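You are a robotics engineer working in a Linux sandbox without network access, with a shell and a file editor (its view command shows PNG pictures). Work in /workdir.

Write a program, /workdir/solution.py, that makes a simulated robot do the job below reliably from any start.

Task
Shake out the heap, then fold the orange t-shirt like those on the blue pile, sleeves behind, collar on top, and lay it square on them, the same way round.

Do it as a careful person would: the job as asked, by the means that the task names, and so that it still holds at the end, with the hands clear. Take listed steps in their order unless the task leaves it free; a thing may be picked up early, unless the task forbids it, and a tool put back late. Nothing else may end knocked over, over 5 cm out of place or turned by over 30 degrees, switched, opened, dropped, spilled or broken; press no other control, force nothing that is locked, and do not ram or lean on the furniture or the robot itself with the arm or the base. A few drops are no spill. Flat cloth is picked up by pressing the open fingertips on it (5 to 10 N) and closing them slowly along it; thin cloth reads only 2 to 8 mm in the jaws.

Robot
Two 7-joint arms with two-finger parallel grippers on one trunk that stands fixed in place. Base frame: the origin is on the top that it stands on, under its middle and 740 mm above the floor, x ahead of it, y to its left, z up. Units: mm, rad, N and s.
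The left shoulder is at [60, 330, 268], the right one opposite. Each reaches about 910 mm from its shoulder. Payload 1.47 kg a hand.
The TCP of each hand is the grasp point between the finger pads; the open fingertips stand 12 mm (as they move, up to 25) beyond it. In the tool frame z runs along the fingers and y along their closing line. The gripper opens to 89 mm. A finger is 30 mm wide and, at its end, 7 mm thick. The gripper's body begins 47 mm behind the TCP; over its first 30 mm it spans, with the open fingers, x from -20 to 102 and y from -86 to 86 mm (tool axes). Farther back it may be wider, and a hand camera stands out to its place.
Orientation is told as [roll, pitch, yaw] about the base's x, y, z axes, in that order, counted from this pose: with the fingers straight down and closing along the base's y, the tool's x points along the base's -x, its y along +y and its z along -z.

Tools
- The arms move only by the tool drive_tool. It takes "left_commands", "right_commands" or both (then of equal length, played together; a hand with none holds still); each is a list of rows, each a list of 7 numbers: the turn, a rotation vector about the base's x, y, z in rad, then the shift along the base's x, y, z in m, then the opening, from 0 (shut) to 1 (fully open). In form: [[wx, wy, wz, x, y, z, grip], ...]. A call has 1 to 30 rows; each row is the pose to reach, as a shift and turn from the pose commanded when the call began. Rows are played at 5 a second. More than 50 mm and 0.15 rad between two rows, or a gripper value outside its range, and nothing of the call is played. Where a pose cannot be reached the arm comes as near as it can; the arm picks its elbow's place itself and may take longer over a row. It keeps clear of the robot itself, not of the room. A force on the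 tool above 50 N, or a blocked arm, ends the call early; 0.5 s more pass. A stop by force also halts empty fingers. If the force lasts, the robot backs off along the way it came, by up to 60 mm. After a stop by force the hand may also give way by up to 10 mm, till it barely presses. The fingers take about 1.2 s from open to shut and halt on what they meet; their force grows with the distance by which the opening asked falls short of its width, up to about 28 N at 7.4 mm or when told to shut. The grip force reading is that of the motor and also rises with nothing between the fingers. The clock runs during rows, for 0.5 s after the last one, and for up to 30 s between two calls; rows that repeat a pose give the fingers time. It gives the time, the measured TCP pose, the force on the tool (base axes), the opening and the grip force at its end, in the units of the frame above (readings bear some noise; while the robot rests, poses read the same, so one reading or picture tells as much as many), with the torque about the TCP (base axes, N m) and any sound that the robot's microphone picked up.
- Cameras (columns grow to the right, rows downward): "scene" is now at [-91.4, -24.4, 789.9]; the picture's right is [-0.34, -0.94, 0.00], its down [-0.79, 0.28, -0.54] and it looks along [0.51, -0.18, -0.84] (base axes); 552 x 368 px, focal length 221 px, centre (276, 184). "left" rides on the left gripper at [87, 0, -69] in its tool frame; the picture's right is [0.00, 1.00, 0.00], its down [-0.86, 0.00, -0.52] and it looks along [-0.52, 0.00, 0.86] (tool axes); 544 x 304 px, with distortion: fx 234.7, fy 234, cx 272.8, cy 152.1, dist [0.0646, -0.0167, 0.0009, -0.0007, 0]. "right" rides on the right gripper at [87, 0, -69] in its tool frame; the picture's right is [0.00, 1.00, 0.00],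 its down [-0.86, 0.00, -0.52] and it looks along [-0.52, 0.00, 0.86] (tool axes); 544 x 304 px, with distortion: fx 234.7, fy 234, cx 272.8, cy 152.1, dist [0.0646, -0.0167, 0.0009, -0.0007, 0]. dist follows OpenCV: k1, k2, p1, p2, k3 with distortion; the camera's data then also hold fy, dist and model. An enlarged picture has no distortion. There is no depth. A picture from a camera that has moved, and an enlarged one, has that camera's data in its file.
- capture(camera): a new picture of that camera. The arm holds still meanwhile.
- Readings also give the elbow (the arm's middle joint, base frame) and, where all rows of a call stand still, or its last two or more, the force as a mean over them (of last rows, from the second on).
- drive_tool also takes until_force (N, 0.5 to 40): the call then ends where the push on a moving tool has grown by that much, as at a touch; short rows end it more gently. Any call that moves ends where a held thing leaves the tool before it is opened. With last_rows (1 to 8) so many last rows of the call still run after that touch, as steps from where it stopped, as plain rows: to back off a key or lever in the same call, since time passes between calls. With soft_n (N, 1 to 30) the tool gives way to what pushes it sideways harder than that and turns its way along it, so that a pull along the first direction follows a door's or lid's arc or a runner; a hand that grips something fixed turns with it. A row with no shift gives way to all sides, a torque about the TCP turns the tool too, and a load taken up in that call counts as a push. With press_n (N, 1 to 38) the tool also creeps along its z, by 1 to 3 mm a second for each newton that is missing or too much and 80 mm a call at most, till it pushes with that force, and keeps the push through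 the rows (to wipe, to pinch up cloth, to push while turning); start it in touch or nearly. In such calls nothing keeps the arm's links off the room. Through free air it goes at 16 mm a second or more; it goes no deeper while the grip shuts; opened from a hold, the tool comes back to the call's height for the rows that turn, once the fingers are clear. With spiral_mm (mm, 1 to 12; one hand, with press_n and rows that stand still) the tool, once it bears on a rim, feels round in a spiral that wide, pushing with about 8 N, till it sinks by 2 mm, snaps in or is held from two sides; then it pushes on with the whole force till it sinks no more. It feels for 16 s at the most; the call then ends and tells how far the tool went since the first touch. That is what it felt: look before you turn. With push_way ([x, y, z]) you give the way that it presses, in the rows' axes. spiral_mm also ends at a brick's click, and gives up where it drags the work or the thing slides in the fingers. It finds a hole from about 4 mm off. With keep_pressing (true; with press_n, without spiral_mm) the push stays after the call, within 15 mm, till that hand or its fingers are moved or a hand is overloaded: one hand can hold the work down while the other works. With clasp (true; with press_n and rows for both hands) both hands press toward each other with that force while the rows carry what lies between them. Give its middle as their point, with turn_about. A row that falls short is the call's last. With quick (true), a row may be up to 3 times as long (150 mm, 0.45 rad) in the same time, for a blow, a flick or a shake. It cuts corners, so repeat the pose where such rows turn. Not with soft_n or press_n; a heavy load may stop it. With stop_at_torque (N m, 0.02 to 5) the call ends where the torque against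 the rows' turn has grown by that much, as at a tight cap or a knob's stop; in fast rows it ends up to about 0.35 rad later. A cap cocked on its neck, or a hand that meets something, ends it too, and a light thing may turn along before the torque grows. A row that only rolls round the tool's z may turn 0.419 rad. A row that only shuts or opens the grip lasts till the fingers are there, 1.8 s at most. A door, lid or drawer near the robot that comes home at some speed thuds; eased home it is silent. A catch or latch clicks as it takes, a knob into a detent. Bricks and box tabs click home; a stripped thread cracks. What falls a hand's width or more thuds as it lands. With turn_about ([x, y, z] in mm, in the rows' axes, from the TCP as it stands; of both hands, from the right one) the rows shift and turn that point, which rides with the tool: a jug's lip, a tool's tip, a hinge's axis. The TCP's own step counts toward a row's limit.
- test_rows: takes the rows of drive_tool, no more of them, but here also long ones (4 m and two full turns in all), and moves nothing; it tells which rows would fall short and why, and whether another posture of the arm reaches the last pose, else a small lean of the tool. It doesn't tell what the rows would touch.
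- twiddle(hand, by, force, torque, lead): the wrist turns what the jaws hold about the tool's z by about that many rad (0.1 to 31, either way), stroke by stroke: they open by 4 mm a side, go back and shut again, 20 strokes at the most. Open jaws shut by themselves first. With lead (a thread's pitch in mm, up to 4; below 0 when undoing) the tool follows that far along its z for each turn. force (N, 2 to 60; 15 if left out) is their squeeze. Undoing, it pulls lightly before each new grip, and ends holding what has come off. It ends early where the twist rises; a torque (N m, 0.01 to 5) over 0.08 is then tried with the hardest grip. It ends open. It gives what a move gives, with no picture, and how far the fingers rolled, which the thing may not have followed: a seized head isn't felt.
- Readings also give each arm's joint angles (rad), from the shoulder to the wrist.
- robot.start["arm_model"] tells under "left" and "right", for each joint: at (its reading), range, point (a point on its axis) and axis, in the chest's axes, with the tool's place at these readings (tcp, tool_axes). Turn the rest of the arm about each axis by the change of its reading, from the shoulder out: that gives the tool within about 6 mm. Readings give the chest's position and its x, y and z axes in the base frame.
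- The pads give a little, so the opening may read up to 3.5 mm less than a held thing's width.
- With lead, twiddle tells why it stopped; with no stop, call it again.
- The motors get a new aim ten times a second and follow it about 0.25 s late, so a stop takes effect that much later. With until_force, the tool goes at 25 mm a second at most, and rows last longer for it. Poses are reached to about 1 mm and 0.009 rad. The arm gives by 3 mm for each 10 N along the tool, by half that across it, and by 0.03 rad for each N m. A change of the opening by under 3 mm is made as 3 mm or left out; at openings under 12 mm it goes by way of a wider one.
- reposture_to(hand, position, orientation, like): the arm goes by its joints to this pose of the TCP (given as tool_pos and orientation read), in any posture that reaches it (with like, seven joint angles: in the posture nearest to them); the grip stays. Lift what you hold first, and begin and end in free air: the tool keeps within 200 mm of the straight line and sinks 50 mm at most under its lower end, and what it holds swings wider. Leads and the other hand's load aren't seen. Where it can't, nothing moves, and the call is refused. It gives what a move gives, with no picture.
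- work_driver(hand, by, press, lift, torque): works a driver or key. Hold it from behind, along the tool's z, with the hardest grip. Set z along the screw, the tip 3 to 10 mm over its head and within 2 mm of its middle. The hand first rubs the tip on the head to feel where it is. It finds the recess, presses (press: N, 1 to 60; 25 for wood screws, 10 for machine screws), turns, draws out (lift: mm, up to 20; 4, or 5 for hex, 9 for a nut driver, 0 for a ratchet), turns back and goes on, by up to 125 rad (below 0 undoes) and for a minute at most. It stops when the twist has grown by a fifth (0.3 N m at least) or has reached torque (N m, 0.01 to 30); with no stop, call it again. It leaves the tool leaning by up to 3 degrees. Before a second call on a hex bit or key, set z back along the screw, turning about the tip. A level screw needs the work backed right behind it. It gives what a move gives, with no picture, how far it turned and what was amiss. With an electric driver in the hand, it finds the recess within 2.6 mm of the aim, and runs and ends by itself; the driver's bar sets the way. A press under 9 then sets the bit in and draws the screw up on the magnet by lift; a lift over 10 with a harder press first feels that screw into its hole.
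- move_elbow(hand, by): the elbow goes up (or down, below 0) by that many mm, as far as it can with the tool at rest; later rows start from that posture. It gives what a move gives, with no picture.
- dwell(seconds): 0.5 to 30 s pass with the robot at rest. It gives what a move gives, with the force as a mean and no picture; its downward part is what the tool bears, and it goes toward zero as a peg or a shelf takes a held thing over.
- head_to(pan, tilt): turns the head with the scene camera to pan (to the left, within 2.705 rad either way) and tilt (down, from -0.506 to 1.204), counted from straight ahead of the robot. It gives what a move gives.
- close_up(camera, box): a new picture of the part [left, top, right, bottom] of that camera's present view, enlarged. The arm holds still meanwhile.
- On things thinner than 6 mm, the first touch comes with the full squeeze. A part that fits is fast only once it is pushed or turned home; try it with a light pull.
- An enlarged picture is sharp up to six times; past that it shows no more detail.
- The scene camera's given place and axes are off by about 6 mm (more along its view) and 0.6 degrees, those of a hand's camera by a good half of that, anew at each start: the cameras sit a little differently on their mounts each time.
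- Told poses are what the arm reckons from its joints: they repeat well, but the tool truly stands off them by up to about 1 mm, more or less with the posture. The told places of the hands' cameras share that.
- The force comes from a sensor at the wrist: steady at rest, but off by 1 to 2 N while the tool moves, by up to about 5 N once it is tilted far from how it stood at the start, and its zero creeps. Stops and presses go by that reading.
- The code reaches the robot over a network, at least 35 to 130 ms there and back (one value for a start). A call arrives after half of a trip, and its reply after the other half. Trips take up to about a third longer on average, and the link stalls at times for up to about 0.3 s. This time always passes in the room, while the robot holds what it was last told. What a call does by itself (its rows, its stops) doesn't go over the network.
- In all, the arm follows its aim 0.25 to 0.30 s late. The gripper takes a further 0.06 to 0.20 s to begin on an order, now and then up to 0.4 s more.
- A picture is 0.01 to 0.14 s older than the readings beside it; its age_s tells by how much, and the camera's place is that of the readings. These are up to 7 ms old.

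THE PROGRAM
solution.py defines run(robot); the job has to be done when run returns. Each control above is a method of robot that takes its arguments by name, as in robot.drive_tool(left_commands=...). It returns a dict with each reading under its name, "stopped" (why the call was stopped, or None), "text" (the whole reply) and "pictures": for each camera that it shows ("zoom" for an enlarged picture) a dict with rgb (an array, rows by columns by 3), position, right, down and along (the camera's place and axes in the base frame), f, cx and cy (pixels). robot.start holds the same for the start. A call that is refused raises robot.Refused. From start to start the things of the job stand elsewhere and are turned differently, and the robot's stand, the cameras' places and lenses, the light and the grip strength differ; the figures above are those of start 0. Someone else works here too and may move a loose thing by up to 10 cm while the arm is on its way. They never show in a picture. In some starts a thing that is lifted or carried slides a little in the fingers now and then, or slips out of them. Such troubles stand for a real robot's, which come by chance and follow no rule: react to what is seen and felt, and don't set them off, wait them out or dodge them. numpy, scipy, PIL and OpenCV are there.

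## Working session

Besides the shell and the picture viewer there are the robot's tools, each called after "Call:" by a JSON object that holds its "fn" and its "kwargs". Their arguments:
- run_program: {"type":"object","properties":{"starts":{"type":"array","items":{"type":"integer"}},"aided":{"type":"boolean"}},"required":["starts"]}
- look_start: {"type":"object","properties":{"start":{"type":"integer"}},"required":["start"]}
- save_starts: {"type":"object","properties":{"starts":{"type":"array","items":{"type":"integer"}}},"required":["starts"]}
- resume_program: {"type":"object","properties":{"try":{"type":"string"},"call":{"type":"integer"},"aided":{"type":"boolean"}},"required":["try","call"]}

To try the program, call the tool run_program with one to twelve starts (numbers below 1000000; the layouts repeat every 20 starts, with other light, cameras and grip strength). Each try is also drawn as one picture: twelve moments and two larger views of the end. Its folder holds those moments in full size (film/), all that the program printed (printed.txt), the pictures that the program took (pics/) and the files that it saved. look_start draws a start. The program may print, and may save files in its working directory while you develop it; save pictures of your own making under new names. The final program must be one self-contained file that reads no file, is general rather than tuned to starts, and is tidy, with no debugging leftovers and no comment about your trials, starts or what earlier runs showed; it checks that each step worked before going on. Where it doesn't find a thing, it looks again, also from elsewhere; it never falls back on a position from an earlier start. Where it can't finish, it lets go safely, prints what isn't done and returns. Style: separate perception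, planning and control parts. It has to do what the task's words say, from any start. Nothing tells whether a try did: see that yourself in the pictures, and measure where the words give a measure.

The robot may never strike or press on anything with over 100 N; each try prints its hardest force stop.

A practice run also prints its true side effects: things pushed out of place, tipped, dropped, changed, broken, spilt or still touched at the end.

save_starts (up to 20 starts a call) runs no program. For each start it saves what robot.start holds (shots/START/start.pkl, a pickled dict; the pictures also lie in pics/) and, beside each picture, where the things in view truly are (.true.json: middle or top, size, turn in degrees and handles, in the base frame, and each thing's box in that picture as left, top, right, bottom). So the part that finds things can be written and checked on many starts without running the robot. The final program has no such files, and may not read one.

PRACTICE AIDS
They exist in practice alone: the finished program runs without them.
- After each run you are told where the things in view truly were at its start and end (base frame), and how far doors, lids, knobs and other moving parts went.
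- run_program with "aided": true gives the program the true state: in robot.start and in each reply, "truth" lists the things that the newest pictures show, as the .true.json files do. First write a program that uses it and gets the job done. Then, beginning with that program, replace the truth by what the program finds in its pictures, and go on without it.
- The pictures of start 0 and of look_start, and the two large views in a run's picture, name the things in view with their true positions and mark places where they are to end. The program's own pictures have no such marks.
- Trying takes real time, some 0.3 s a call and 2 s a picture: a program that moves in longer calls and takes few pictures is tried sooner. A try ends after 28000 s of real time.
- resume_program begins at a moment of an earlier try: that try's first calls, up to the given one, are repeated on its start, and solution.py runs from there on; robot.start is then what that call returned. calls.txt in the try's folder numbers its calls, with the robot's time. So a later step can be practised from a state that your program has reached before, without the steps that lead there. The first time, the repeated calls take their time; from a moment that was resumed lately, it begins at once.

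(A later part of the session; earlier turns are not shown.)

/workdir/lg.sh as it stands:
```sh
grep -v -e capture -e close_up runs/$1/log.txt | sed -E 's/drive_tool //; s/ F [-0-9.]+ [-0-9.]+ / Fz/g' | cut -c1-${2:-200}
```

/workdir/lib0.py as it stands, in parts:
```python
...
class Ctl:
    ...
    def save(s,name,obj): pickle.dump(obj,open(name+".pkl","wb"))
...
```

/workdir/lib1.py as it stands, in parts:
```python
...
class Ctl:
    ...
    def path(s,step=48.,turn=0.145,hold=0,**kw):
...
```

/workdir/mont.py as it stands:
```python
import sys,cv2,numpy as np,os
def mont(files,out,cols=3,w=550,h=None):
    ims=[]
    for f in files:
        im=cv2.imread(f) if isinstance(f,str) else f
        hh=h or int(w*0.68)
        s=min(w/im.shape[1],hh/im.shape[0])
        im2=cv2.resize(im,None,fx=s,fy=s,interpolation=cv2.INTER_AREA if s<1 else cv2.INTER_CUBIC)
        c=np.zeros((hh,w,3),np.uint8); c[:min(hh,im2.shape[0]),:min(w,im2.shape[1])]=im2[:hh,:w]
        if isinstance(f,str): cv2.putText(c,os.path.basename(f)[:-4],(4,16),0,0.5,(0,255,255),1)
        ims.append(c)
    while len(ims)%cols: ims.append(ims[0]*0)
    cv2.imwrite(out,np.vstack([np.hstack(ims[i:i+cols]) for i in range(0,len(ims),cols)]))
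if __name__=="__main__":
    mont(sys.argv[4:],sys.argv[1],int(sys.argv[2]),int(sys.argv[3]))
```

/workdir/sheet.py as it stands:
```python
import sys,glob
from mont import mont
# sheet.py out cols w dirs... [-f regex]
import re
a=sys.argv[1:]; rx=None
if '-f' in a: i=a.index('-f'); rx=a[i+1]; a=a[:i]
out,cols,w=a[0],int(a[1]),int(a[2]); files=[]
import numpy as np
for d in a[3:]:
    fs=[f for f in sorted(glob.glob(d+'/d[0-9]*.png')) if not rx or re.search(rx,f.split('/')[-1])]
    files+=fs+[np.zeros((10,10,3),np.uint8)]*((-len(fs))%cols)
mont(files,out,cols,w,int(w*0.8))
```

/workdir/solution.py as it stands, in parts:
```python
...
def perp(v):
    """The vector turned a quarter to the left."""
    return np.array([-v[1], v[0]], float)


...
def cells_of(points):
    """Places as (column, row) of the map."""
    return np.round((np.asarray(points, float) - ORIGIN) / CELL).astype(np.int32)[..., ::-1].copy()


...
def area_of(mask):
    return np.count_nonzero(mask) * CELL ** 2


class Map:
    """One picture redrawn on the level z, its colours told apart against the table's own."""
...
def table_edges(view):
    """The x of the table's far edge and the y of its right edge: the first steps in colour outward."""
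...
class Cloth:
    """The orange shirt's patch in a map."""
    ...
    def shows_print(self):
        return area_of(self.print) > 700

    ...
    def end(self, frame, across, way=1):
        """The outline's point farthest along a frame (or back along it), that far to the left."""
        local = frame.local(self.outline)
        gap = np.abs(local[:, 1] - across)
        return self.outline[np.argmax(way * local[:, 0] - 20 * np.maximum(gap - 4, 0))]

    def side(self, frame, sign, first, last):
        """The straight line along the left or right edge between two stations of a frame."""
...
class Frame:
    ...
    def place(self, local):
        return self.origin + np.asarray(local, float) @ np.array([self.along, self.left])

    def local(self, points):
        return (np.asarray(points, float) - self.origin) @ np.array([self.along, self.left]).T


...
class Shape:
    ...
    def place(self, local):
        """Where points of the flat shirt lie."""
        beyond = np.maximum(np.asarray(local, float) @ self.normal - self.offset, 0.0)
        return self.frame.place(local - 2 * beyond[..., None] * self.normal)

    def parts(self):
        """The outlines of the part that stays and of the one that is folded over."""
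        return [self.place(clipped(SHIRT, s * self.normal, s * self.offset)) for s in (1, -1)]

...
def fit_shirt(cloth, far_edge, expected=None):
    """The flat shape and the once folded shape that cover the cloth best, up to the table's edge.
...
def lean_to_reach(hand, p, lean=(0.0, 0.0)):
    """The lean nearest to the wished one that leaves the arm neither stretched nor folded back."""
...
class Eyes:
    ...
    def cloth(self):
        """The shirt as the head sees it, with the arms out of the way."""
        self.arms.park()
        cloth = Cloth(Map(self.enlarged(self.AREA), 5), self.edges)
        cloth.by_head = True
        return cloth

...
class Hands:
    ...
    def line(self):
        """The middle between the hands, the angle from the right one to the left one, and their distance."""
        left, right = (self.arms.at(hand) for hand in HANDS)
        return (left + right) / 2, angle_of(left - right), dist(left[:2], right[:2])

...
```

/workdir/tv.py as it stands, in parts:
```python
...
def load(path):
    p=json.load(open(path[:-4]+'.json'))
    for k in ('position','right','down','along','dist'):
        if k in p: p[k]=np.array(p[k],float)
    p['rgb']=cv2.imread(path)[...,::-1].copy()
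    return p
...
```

View /workdir/tmp/a.png

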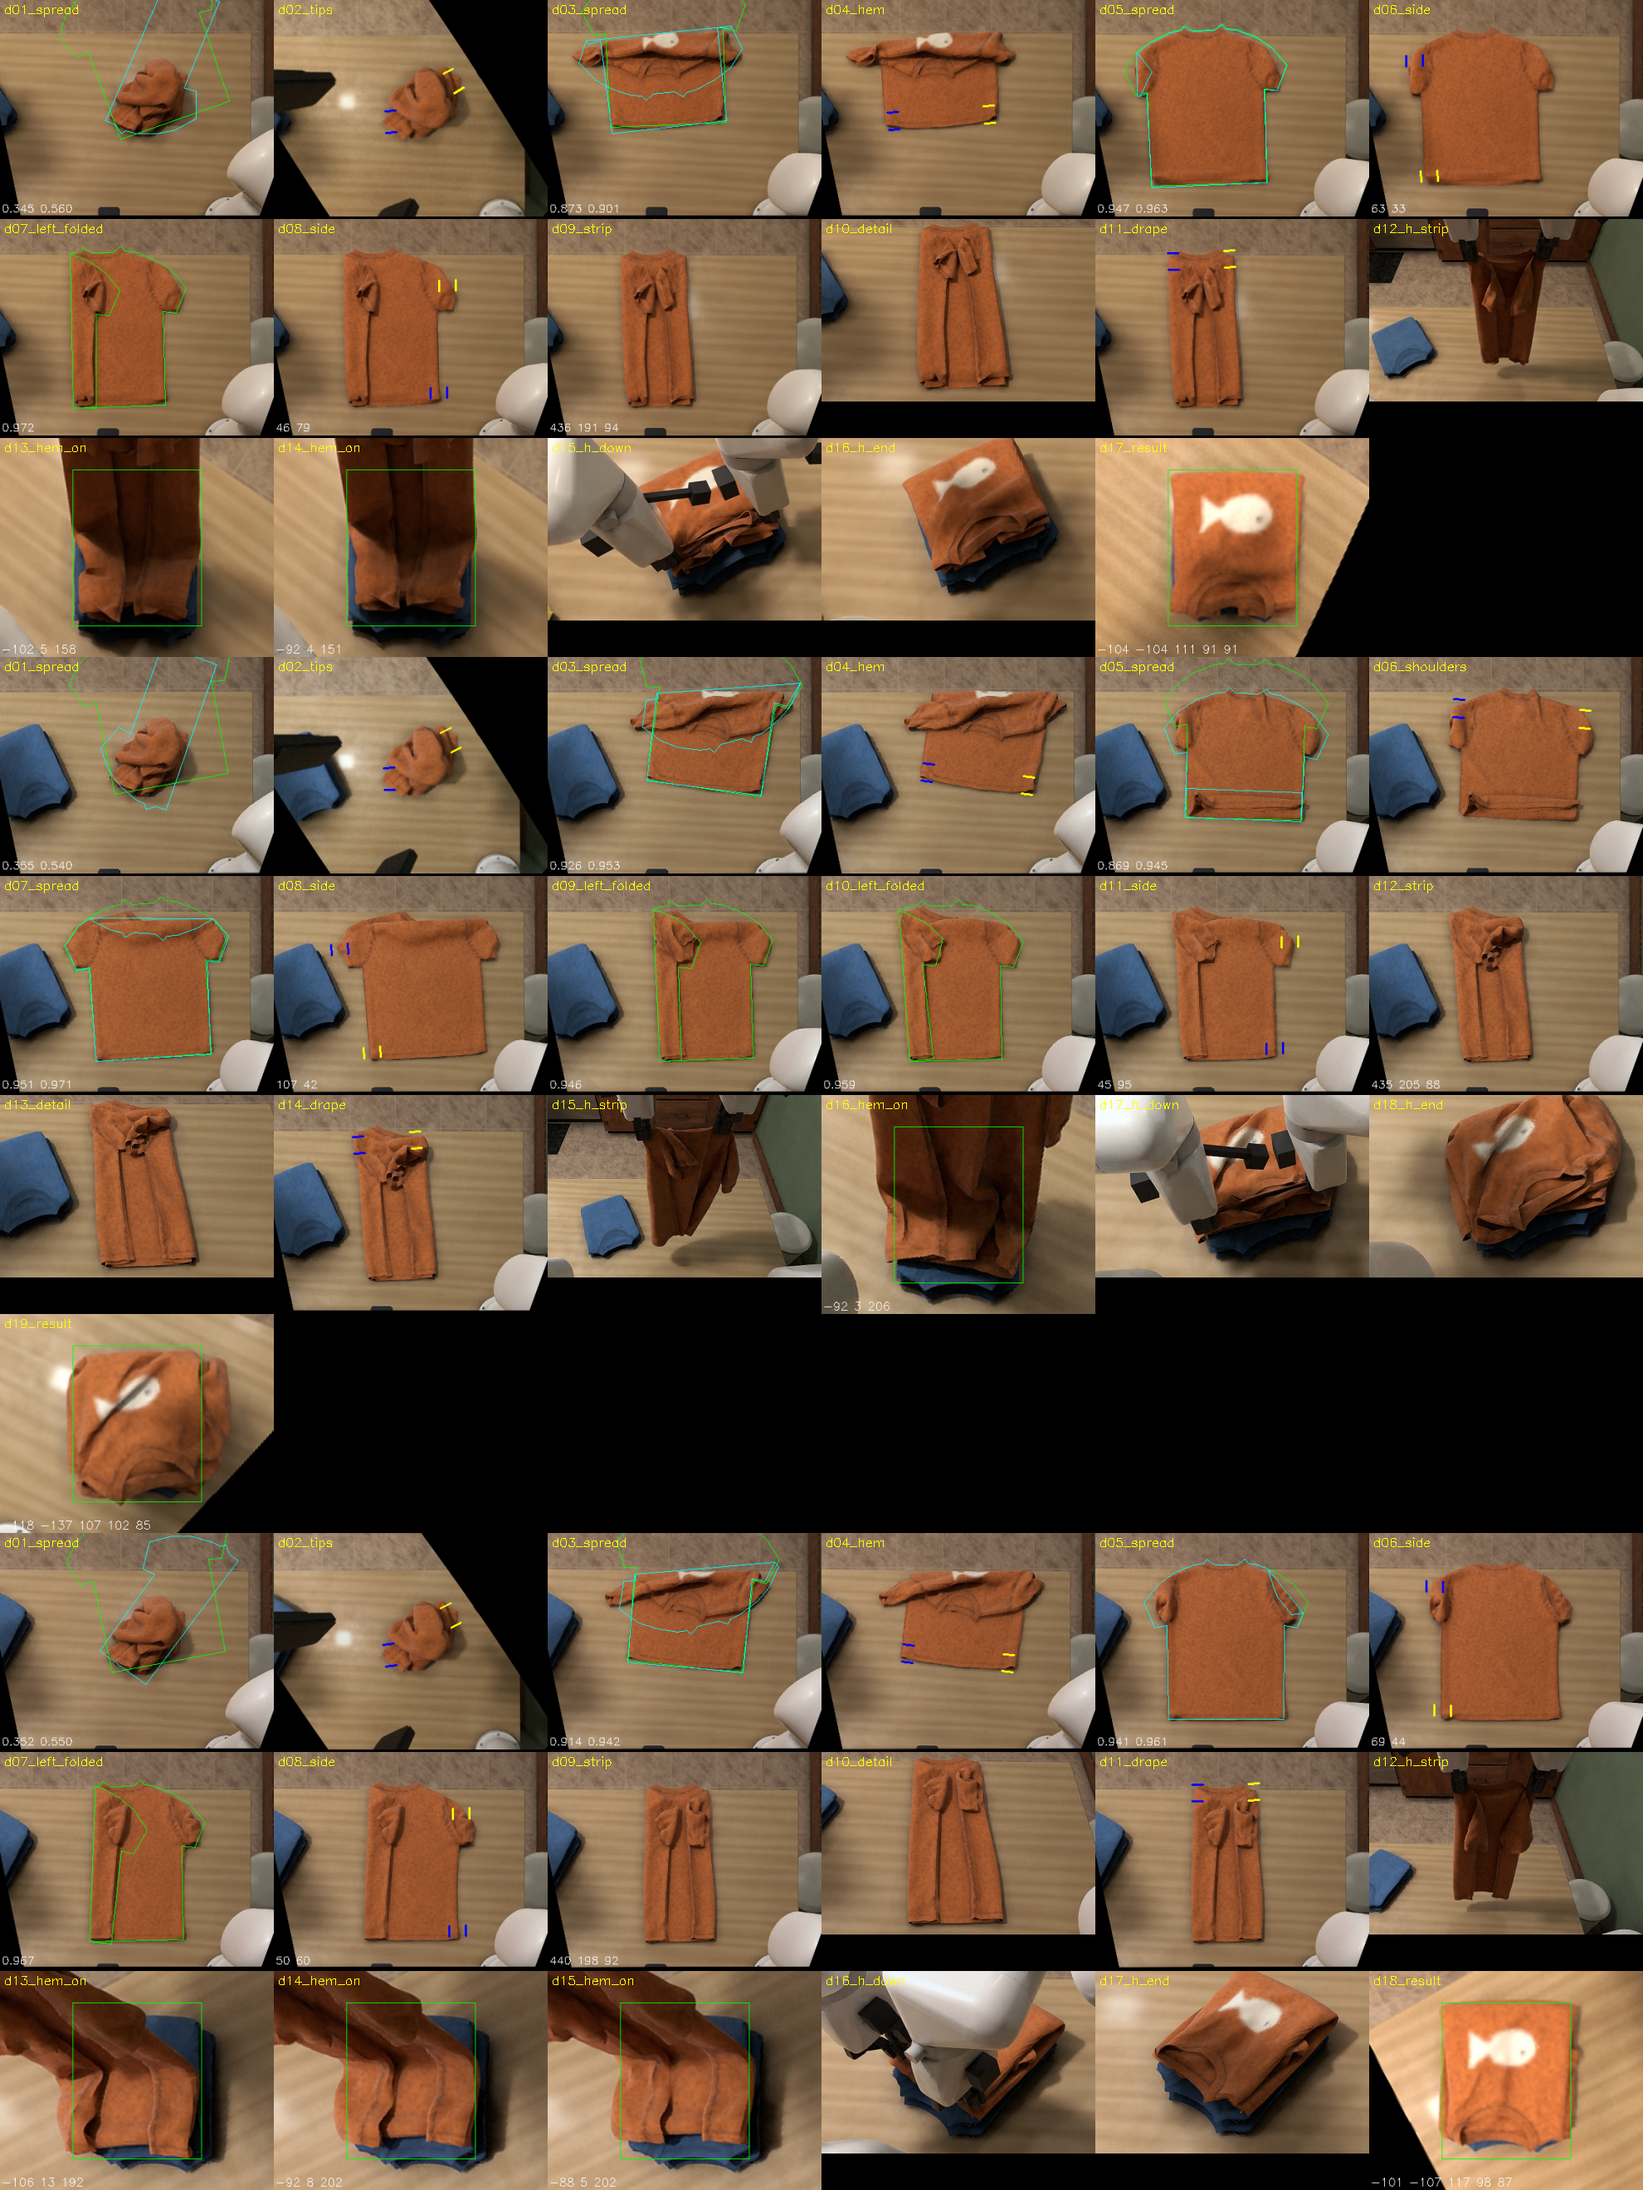

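```bash
cd /workdir && python3 sheet.py tmp/b.png 7 280 runs/013_start32 runs/013_start87 runs/013_start108; python3 -c "
from PIL import Image
for s in (0,78):
    im=Image.open(f'runs/013_start{s}/film.png'); print(im.size)
"; python3 sheet.py tmp/c.png 3 600 runs/013_start0 runs/013_start78 -f '(down|end|result)'
```

```text
(1280, 1000)
(1280, 1000)
```

View /workdir/tmp/b.png

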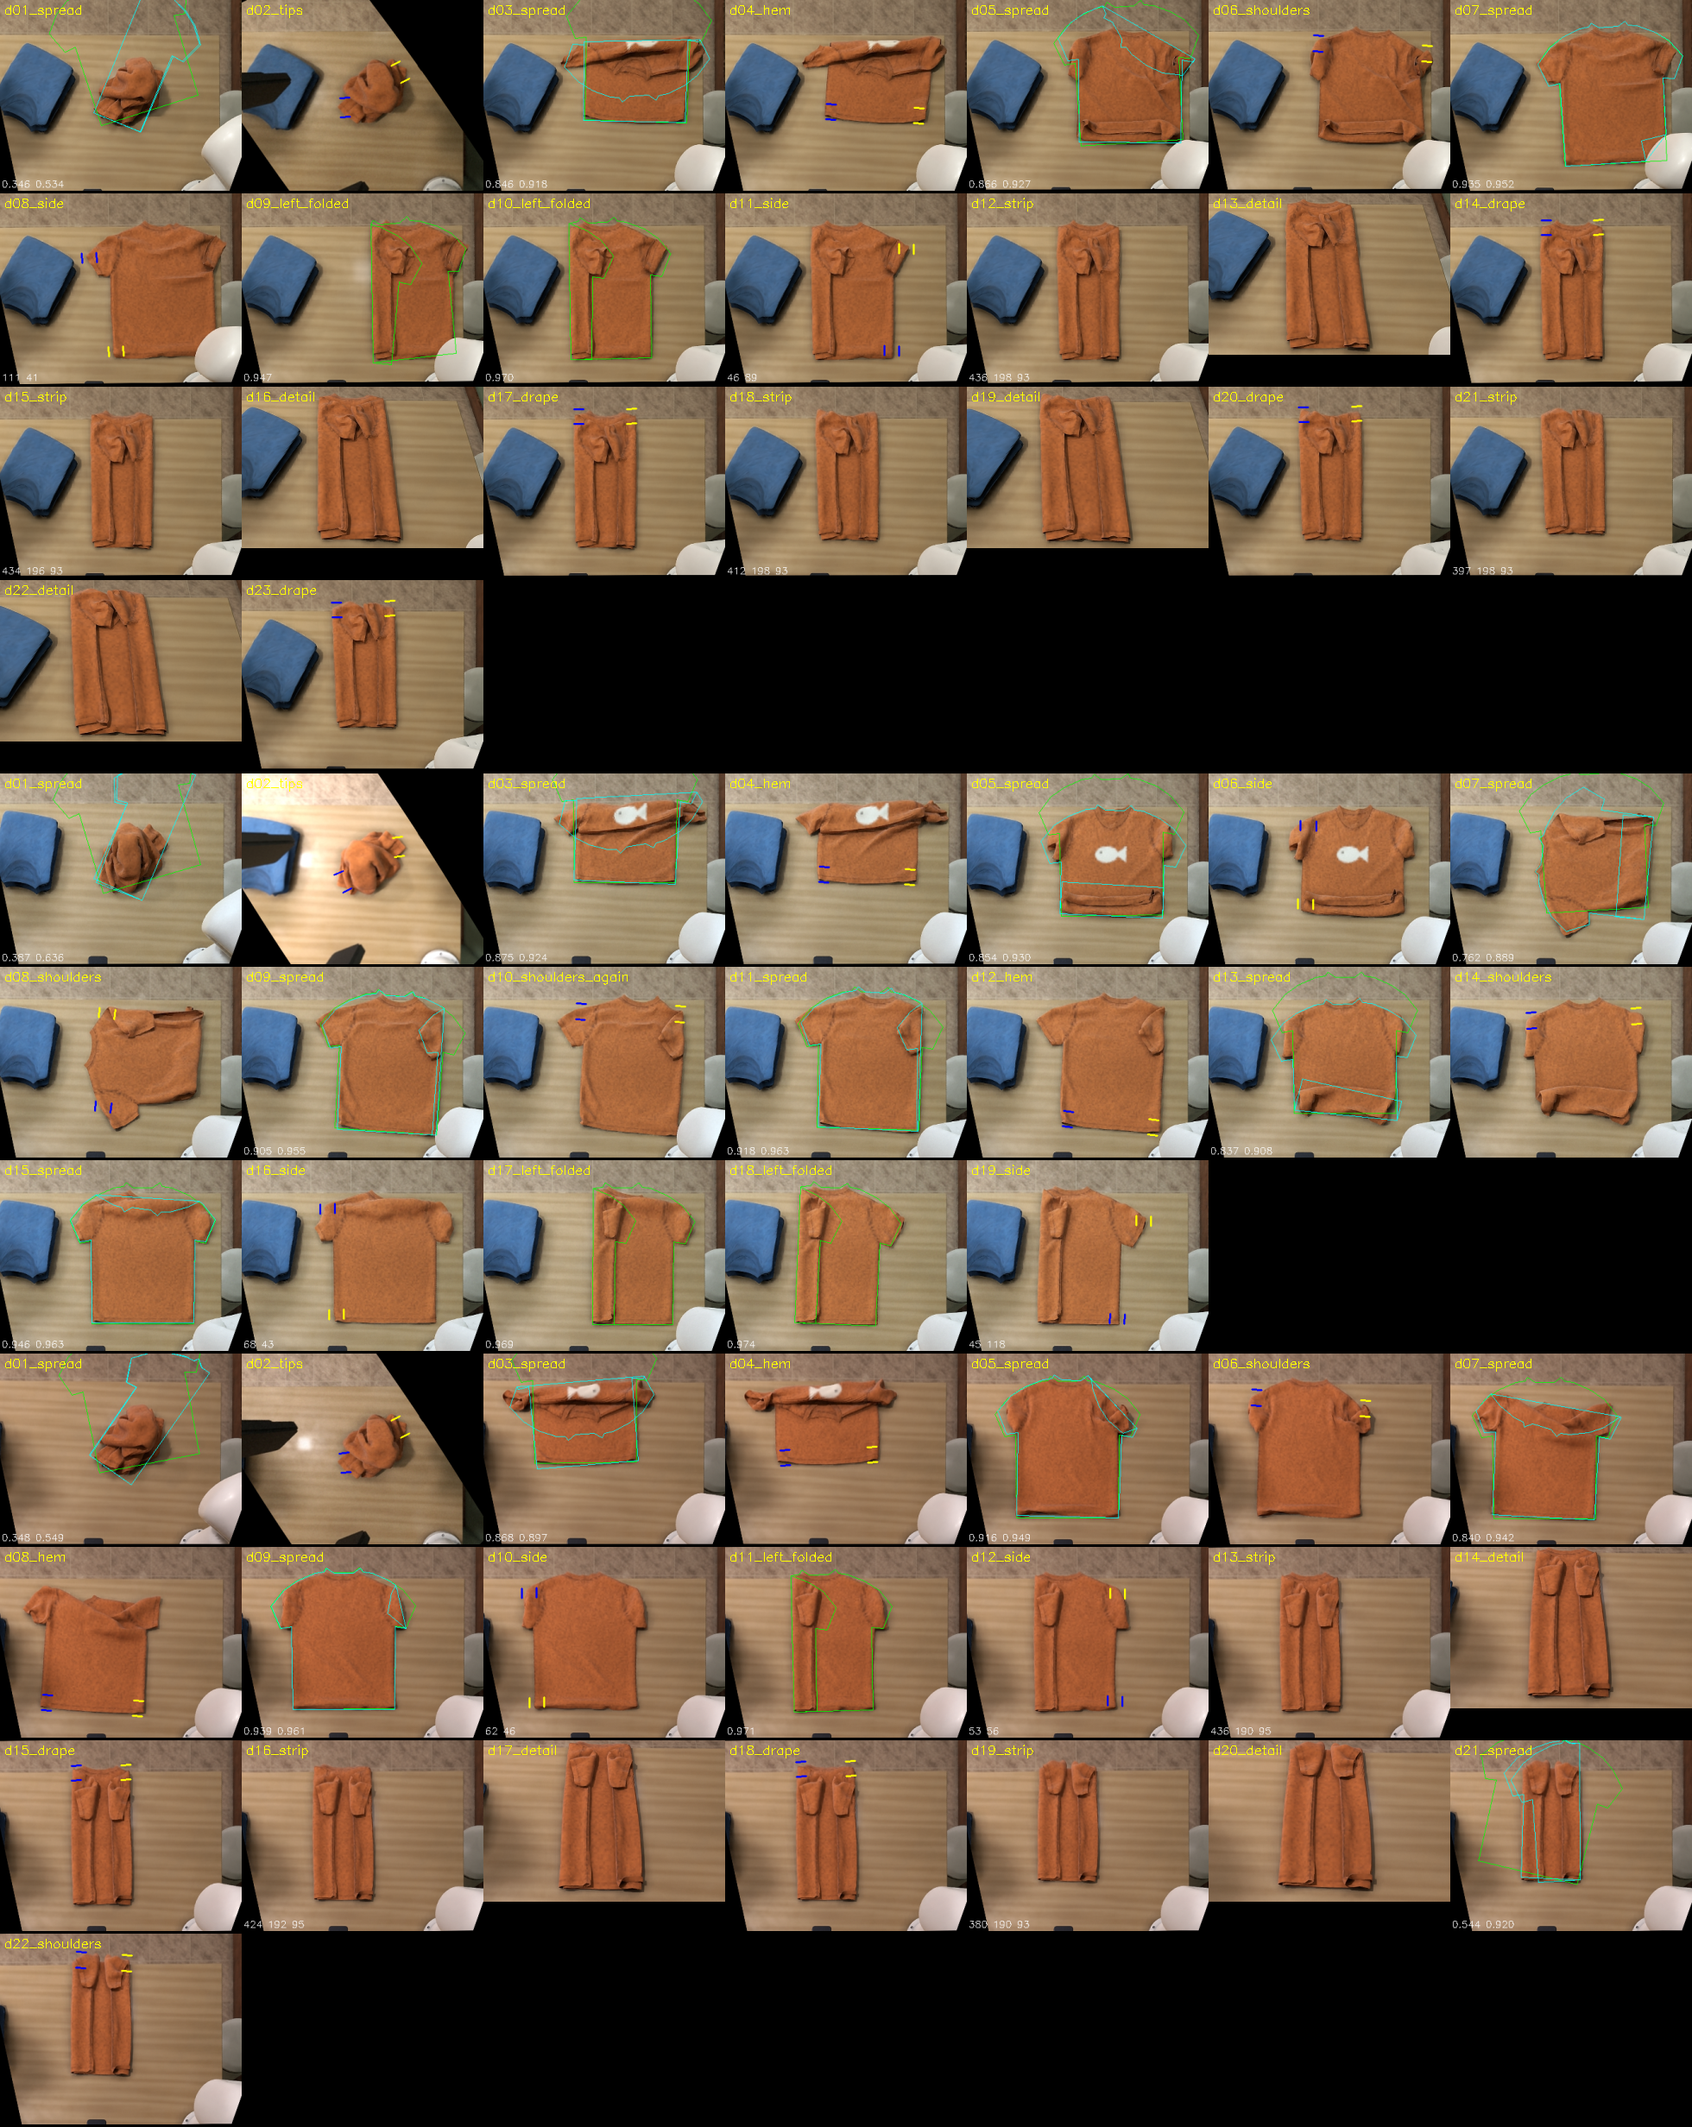

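View /workdir/tmp/c.png

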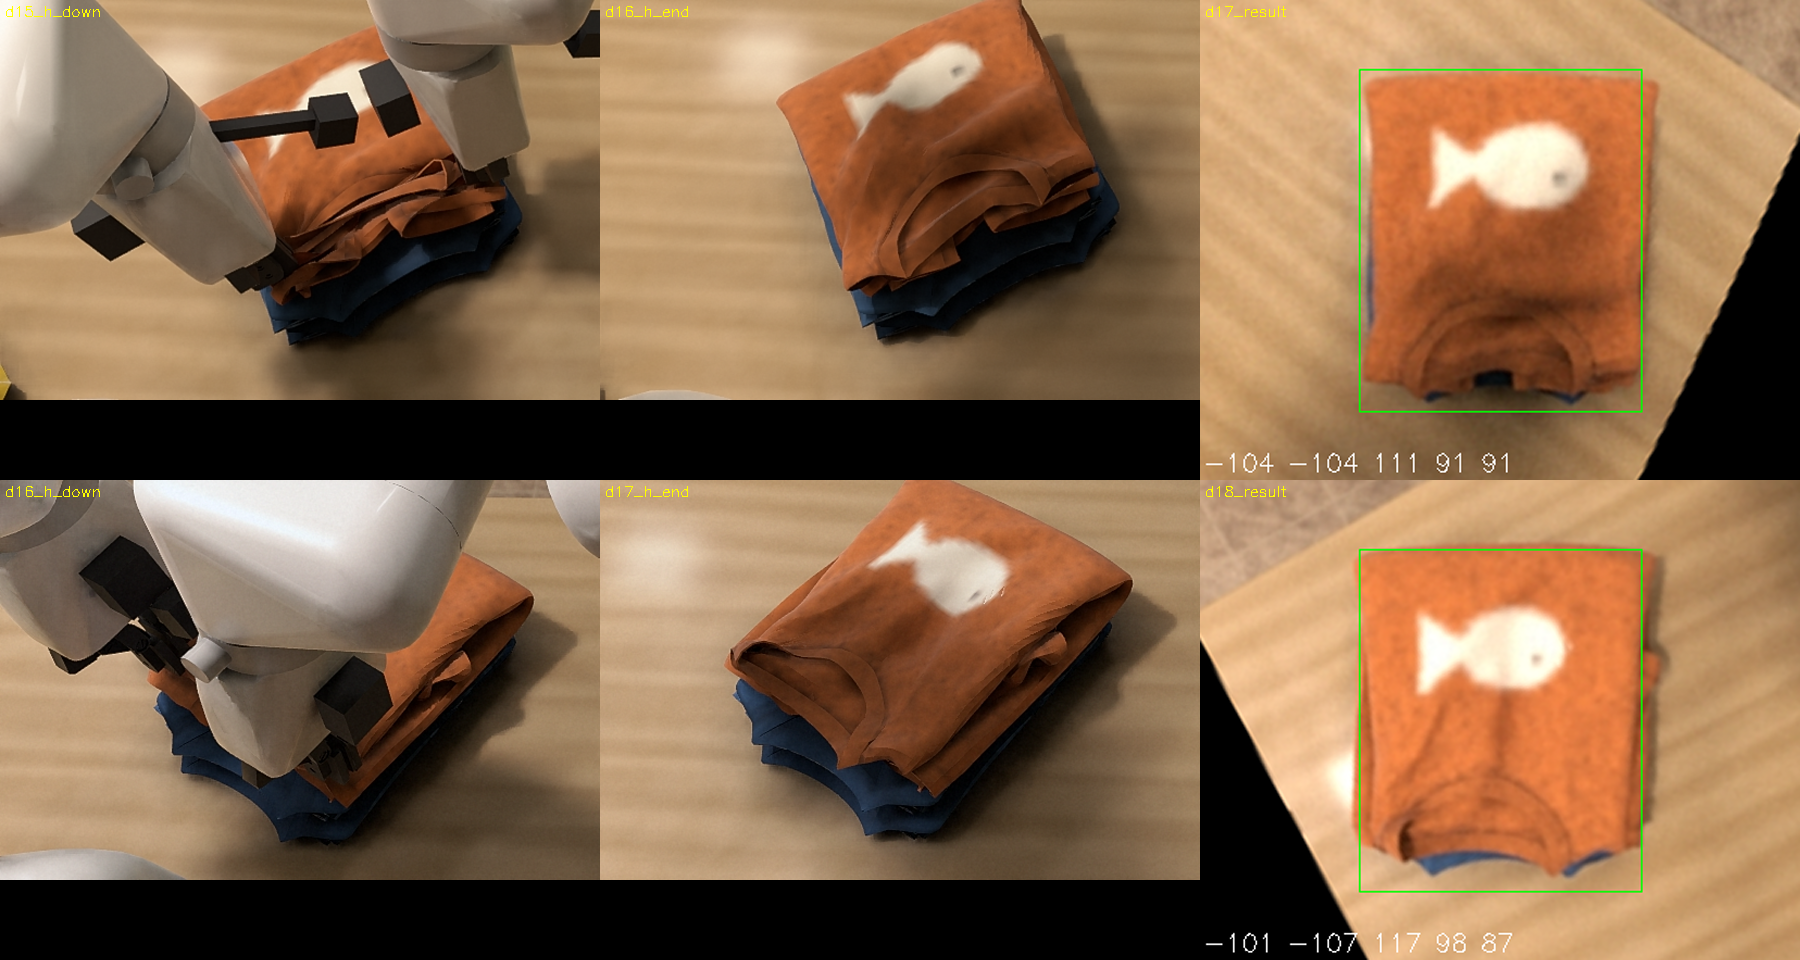

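```bash
cd /workdir && for s in 0 32 53 78 108; do echo == $s; sh lg.sh 013_start$s 150 | grep -A7 'SHOW.*drape' | head -8 | grep -v -e TRUTH -e SHOW; done; python3 - <<'EOF'
import importlib.util,numpy as np,os
os.chdir('/workdir/tmp/mock_start0')
sp=importlib.util.spec_from_file_location('sol','/workdir/solution.py'); m=importlib.util.module_from_spec(sp); sp.loader.exec_module(m)
for p in [(205,-370,65),(183,-370,65),(183,-370,165),(183,-260,65),(183,-260,165),(183,-170,65),(183,-170,165),(250,-330,110)]:
    print(p,m.lean_to_reach('right',p).round(2))
EOF
python3 -c "
from PIL import Image
a=Image.open('/workdir/runs/013_start0/film.png').crop((0,560,1280,1000));b=Image.open('/workdir/runs/013_start78/film.png').crop((0,560,1280,1000))
c=Image.new('RGB',(1280,880));c.paste(a,(0,0));c.paste(b,(0,440));c.save('/workdir/tmp/c.png')"
```

```text
== 0
[68] t=115.7 real=2  |l 561 84 130 Fz-0.5 w39.6 q 0.4 0.4 -0.0 1.9 0.1 0.9 -1.2 |r 569 -76 130 Fz0.1 w39.2 q 0.0 0.4 0.5 1.8 -0.1 0.9 2.1
  shift left [ 8. -0.] 0.018
  shift right [-0. -2.] 0.01
  edges (584.0, -422.0) [-2.757e+00  1.290e-01  2.175e+00  5.000e-03  4.000e-03 -2.000e-03]
[71] t=117.4 real=4  |l 566 83 31 Fz0.8 w39.6 q 0.4 0.6 0.0 1.9 0.1 0.6 -1.2 |r 572 -77 30 Fz0.8 w39.2 q 0.0 0.6 0.4 1.8 -0.2 0.7 2.1
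[72] t=121.3 real=37  |l 566 82 29 Fz7.7 w4.0 q 0.4 0.6 0.0 1.9 0.1 0.6 -1.2 |r 574 -75 29 Fz6.2 w2.8 q 0.0 0.6 0.4 1.8 -0.2 0.7 2.1
[73] t=125.4 real=65  |l 328 71 495 Fz-0.5 w3.6 q 0.5 -0.3 0.1 1.5 0.1 1.8 -0.8 |r 336 -90 495 Fz-0.2 w2.8 q -0.0 -0.3 0.5 1.5 0.2 1.8 2.0
== 32
[90] t=166.8 real=2  |l 570 -1 130 Fz-0.4 w40.3 q -0.0 0.7 0.8 1.6 -0.4 1.0 2.4 |r 572 -169 130 Fz-0.3 w39.9 q 0.4 0.3 -0.1 1.9 0.2 0.9 -1.4
  shift left [10. -2.] 0.013
  shift right [ 4. -6.] 0.023
  edges (580.0, -430.0) [ 5.180e+00 -3.617e+00 -2.872e+00 -4.000e-03 -4.000e-03  1.000e-03]
[93] t=168.4 real=4  |l 578 -5 30 Fz0.8 w40.3 q 0.0 0.8 0.7 1.6 -0.5 0.8 2.4 |r 580 -173 30 Fz0.4 w39.9 q 0.4 0.5 -0.1 2.0 0.3 0.7 -1.5
[94] t=176.2 real=57  |l 578 -7 29 Fz7.5 w2.6 q 0.0 0.8 0.7 1.6 -0.5 0.8 2.4 |r 581 -172 28 Fz7.8 w0.0 q 0.4 0.5 -0.1 2.0 0.3 0.6 -1.5
  TROUBLE a hand holds no cloth
== 53
[88] t=153.3 real=2  |l 540 64 210 Fz-0.1 w40.0 q -0.3 0.3 0.8 1.8 -0.2 1.0 -0.9 |r 554 -99 210 Fz-0.1 w39.6 q 0.0 0.3 0.4 1.8 -0.0 1.1 1.9
[89] t=155.3 real=1  |l 539 64 130 Fz-0.1 w40.0 q -0.2 0.4 0.8 1.9 -0.3 0.9 -0.8 |r 554 -98 129 Fz0.3 w39.6 q 0.0 0.4 0.4 1.9 -0.1 0.9 1.9
  shift left [ 2. -0.] 0.01
  shift right [-4. 10.] 0.075
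  edges (580.0, -416.0) [ 4.174e+00  6.100e-02 -8.776e+00  5.000e-03  1.000e-03 -0.000e+00]
[92] t=156.8 real=4  |l 538 69 30 Fz0.4 w40.0 q -0.1 0.6 0.6 2.0 -0.4 0.6 -0.7 |r 554 -92 31 Fz3.4 w39.6 q 0.1 0.6 0.4 1.9 -0.2 0.6 2.0
[93] t=164.8 real=65  |l 540 68 28 Fz7.6 w5.3 q -0.1 0.6 0.6 2.0 -0.4 0.6 -0.7 |r 555 -92 31 Fz6.3 w2.8 q 0.1 0.6 0.4 1.9 -0.2 0.6 2.0
== 78
[68] t=117.5 real=2  |l 566 17 130 Fz0.1 w40.3 q 0.1 0.5 0.5 1.7 -0.2 0.9 2.3 |r 569 -142 130 Fz0.3 w39.5 q 0.2 0.3 0.1 1.9 0.1 0.9 -1.3
  shift left [10. -4.] 0.009
  shift right [ 4. -2.] 0.011
  edges (580.0, -400.0) [ 1.872e+00 -1.255e+00 -2.872e+00 -5.000e-03 -2.000e-03 -3.000e-03]
[71] t=119.1 real=4  |l 573 14 30 Fz0.5 w40.3 q 0.1 0.7 0.5 1.7 -0.3 0.7 2.3 |r 576 -146 29 Fz0.8 w39.5 q 0.2 0.5 0.1 2.0 0.0 0.6 -1.3
[72] t=127.3 real=91  |l 574 12 28 Fz6.2 w3.4 q 0.1 0.7 0.5 1.7 -0.3 0.7 2.3 |r 577 -144 28 Fz7.0 w3.4 q 0.2 0.5 0.1 2.0 0.1 0.6 -1.3
[73] t=131.5 real=45  |l 336 14 499 Fz-0.2 w3.0 q 0.0 -0.1 0.7 1.4 0.2 1.8 2.3 |r 338 -145 500 Fz0.1 w2.7 q 0.3 -0.4 0.2 1.6 0.1 1.9 -1.1
== 108
[97] t=193.5 real=3  |l 548 96 225 Fz-0.3 w39.5 q 0.0 0.2 0.4 1.8 -0.0 1.1 1.6 |r 553 -149 221 Fz-0.6 w39.2 q 0.3 0.2 0.1 1.9 0.1 1.1 -1.1
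[98] t=195.1 real=2  |l 576 61 130 Fz-0.1 w39.5 q 0.2 0.5 0.3 1.8 -0.1 0.9 2.1 |r 578 -102 131 Fz-0.1 w39.2 q 0.3 0.4 0.1 1.8 0.1 0.9 -1.2
  shift left [4. 8.] 0.015
  shift right [ 2. -0.] 0.014
  edges (584.0, -426.0) [ 1.892e+00 -3.066e+00 -8.229e+00 -1.000e-02  5.000e-03  8.000e-03]
[101] t=197.7 real=8  |l 579 64 31 Fz0.2 w39.5 q 0.2 0.6 0.3 1.8 -0.1 0.7 2.1 |r 581 -97 30 Fz0.6 w39.2 q 0.3 0.6 0.1 1.9 0.0 0.7 -1.2
[102] t=205.9 real=67  |l 580 63 29 Fz7.4 w8.8 q 0.2 0.6 0.3 1.8 -0.1 0.7 2.1 |r 582 -94 29 Fz6.4 w0.8 q 0.3 0.6 0.1 1.9 0.0 0.7 -1.2
(205, -370, 65) [-0.29  0.08]
(183, -370, 65) [-0.37  0.12]
(183, -370, 165) [-0.53  0.17]
(183, -260, 65) [-0.3  -0.17]
(183, -260, 165) [-0.45 -0.26]
(183, -170, 65) [-0.07 -0.09]
(183, -170, 165) [-0.18 -0.23]
(250, -330, 110) [-0.24  0.  ]
```

View /workdir/tmp/c.png

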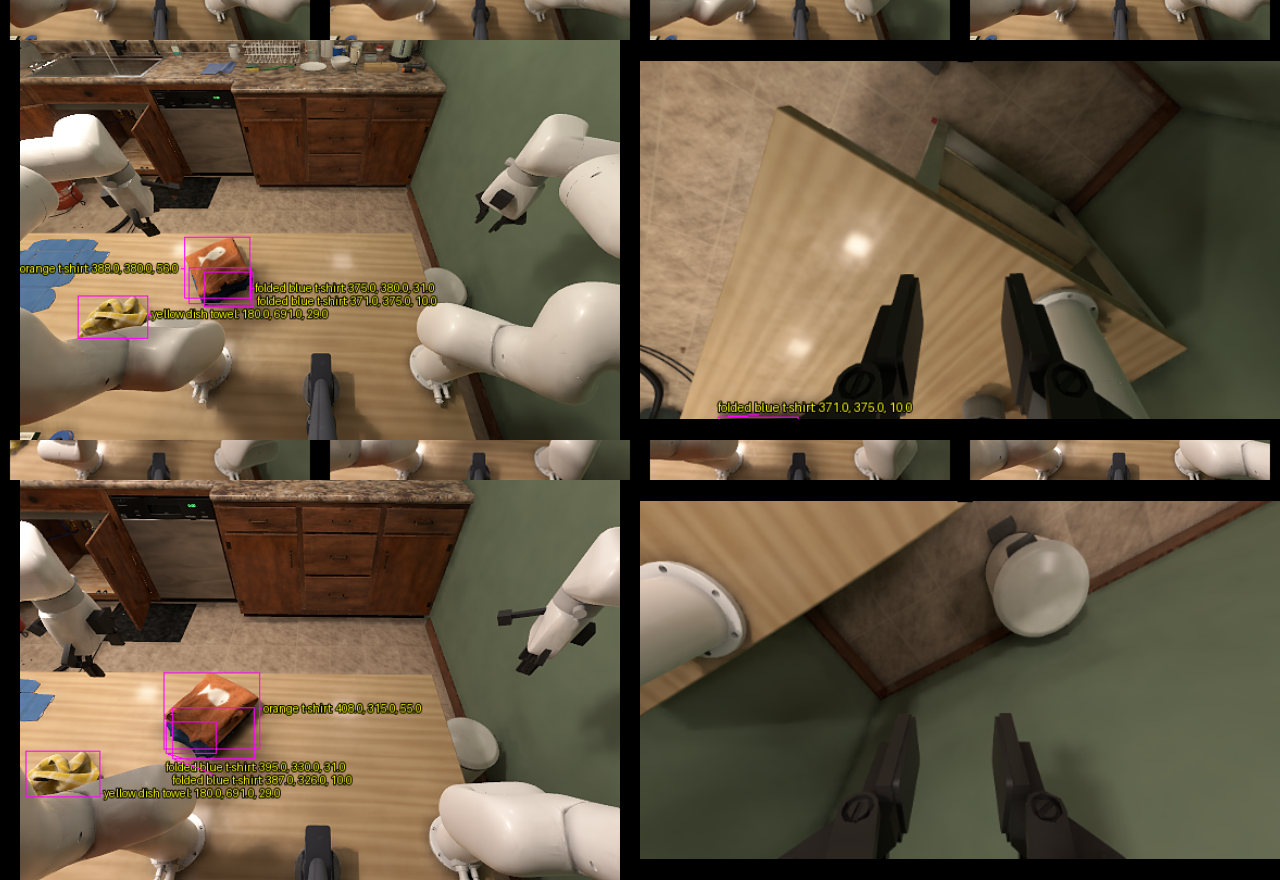

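```bash
cd /workdir && cat tv.py | head -30; cat > off.py <<'EOF'
"""Offline helpers: load solution and the head's area pictures of runs."""
import importlib.util,numpy as np,os,glob,json,sys,cv2
sys.path.insert(0,'/workdir')
import tv
os.makedirs('/workdir/tmp/off_start0',exist_ok=True); cwd=os.getcwd(); os.chdir('/workdir/tmp/off_start0')
sp=importlib.util.spec_from_file_location('sol','/workdir/solution.py'); m=importlib.util.module_from_spec(sp); sp.loader.exec_module(m)
os.chdir(cwd)
def area_pics(d):
    fs=sorted(glob.glob(d+'/pics/*_zoom.png')); ref=tv.load(fs[0])
    for f in fs[1:]:
        p=tv.load(f)
        if abs(p['f']-ref['f'])<0.03*ref['f'] and np.allclose(p['along'],ref['along'],atol=0.02) and abs(p['cx']-ref['cx'])<25 and abs(p['cy']-ref['cy'])<25: yield f,p,ref
def tile(cloth,shapes,txt,grips=()):
    im=cloth.rgb[...,::-1].copy()
    for s,col in zip(shapes,((0,255,0),(255,255,0))):
        for p in s.parts():
            if len(p)>2: cv2.polylines(im,[m.cells_of(p)],True,col,1)
    for g,col in zip(grips,((255,0,0),(0,255,255))):
        for sg in (1,-1):
            q=g.place+sg*g.closing*(g.opening/2+3)
            cv2.line(im,m.cells_of(q+15*m.perp(g.closing)).tolist(),m.cells_of(q-15*m.perp(g.closing)).tolist(),col,2)
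    im=cv2.flip(im[20:320,20:400],-1).copy()
    for i,t in enumerate(txt): cv2.putText(im,t,(2,294-16*i),0,0.5,(255,255,255),1)
    return im
EOF
cat > tmp/ready.py <<'EOF'
import sys; sys.path.insert(0,'/workdir')
from off import *
from mont import mont
T=[]
for d in sorted(glob.glob('runs/011_*')+glob.glob('runs/013_*')):
    for f,p,ref in area_pics(d):
        edges=m.table_edges(m.Map(ref,0))
        try: c=m.Cloth(m.Map(p,5),edges)
        except m.Trouble: continue
        A=m.area_of(c.mask)
        if A<125000: continue
        flat,fo=m.fit_shirt(c,edges[0],0.0)
        if flat.score<0.88 or c.shows_print(): continue
        fr=flat.frame
        L=[fr.local(c.end(fr,b))[0]-fr.local(c.end(fr,b,-1))[0] for b in (135,85,0,-85,-135)]
        w=[fr.local(c.side(fr,s,30,220).place((120,0)))[1] for s in (1,-1)]
        T.append(tile(c,[flat],[' '.join('%.0f'%v for v in L)+' w%.0f'%(w[0]-w[1]),'%s %.3f x%.0f'%(d[5:],flat.score,fr.origin[0]-edges[0])]))
mont(T,'tmp/c.png',5,380,300)
EOF
python3 tmp/ready.py
```

```text
import pickle,json,numpy as np,cv2
from lib0 import project
def load(path):
    p=json.load(open(path[:-4]+'.json'))
    for k in ('position','right','down','along','dist'):
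        if k in p: p[k]=np.array(p[k],float)
    p['rgb']=cv2.imread(path)[...,::-1].copy()
    return p
def top(pic,x0=-200,x1=700,y0=-550,y1=650,res=2.,z=0):
    xs=np.arange(x1,x0,-res);ys=np.arange(y1,y0,-res)
    X,Y=np.meshgrid(xs,ys,indexing='ij')
    uv=project(pic,np.stack([X,Y,X*0+z],-1)).astype(np.float32)-0.5
    return cv2.remap(pic['rgb'],uv[...,0],uv[...,1],cv2.INTER_LINEAR)
def grid(im,x1=700,y1=650,res=2.,step=100):
    im=im.copy()
    for x in range(-200,800,step):
        r=int((x1-x)/res); cv2.line(im,(0,r),(im.shape[1],r),(255,255,255),1); cv2.putText(im,str(x),(0,r-2),0,0.35,(255,255,0),1)
    for y in range(-600,800,step):
        c=int((y1-y)/res); cv2.line(im,(c,0),(c,im.shape[0]),(255,255,255),1); cv2.putText(im,str(y),(c+2,10),0,0.35,(255,255,0),1)
    return im
```

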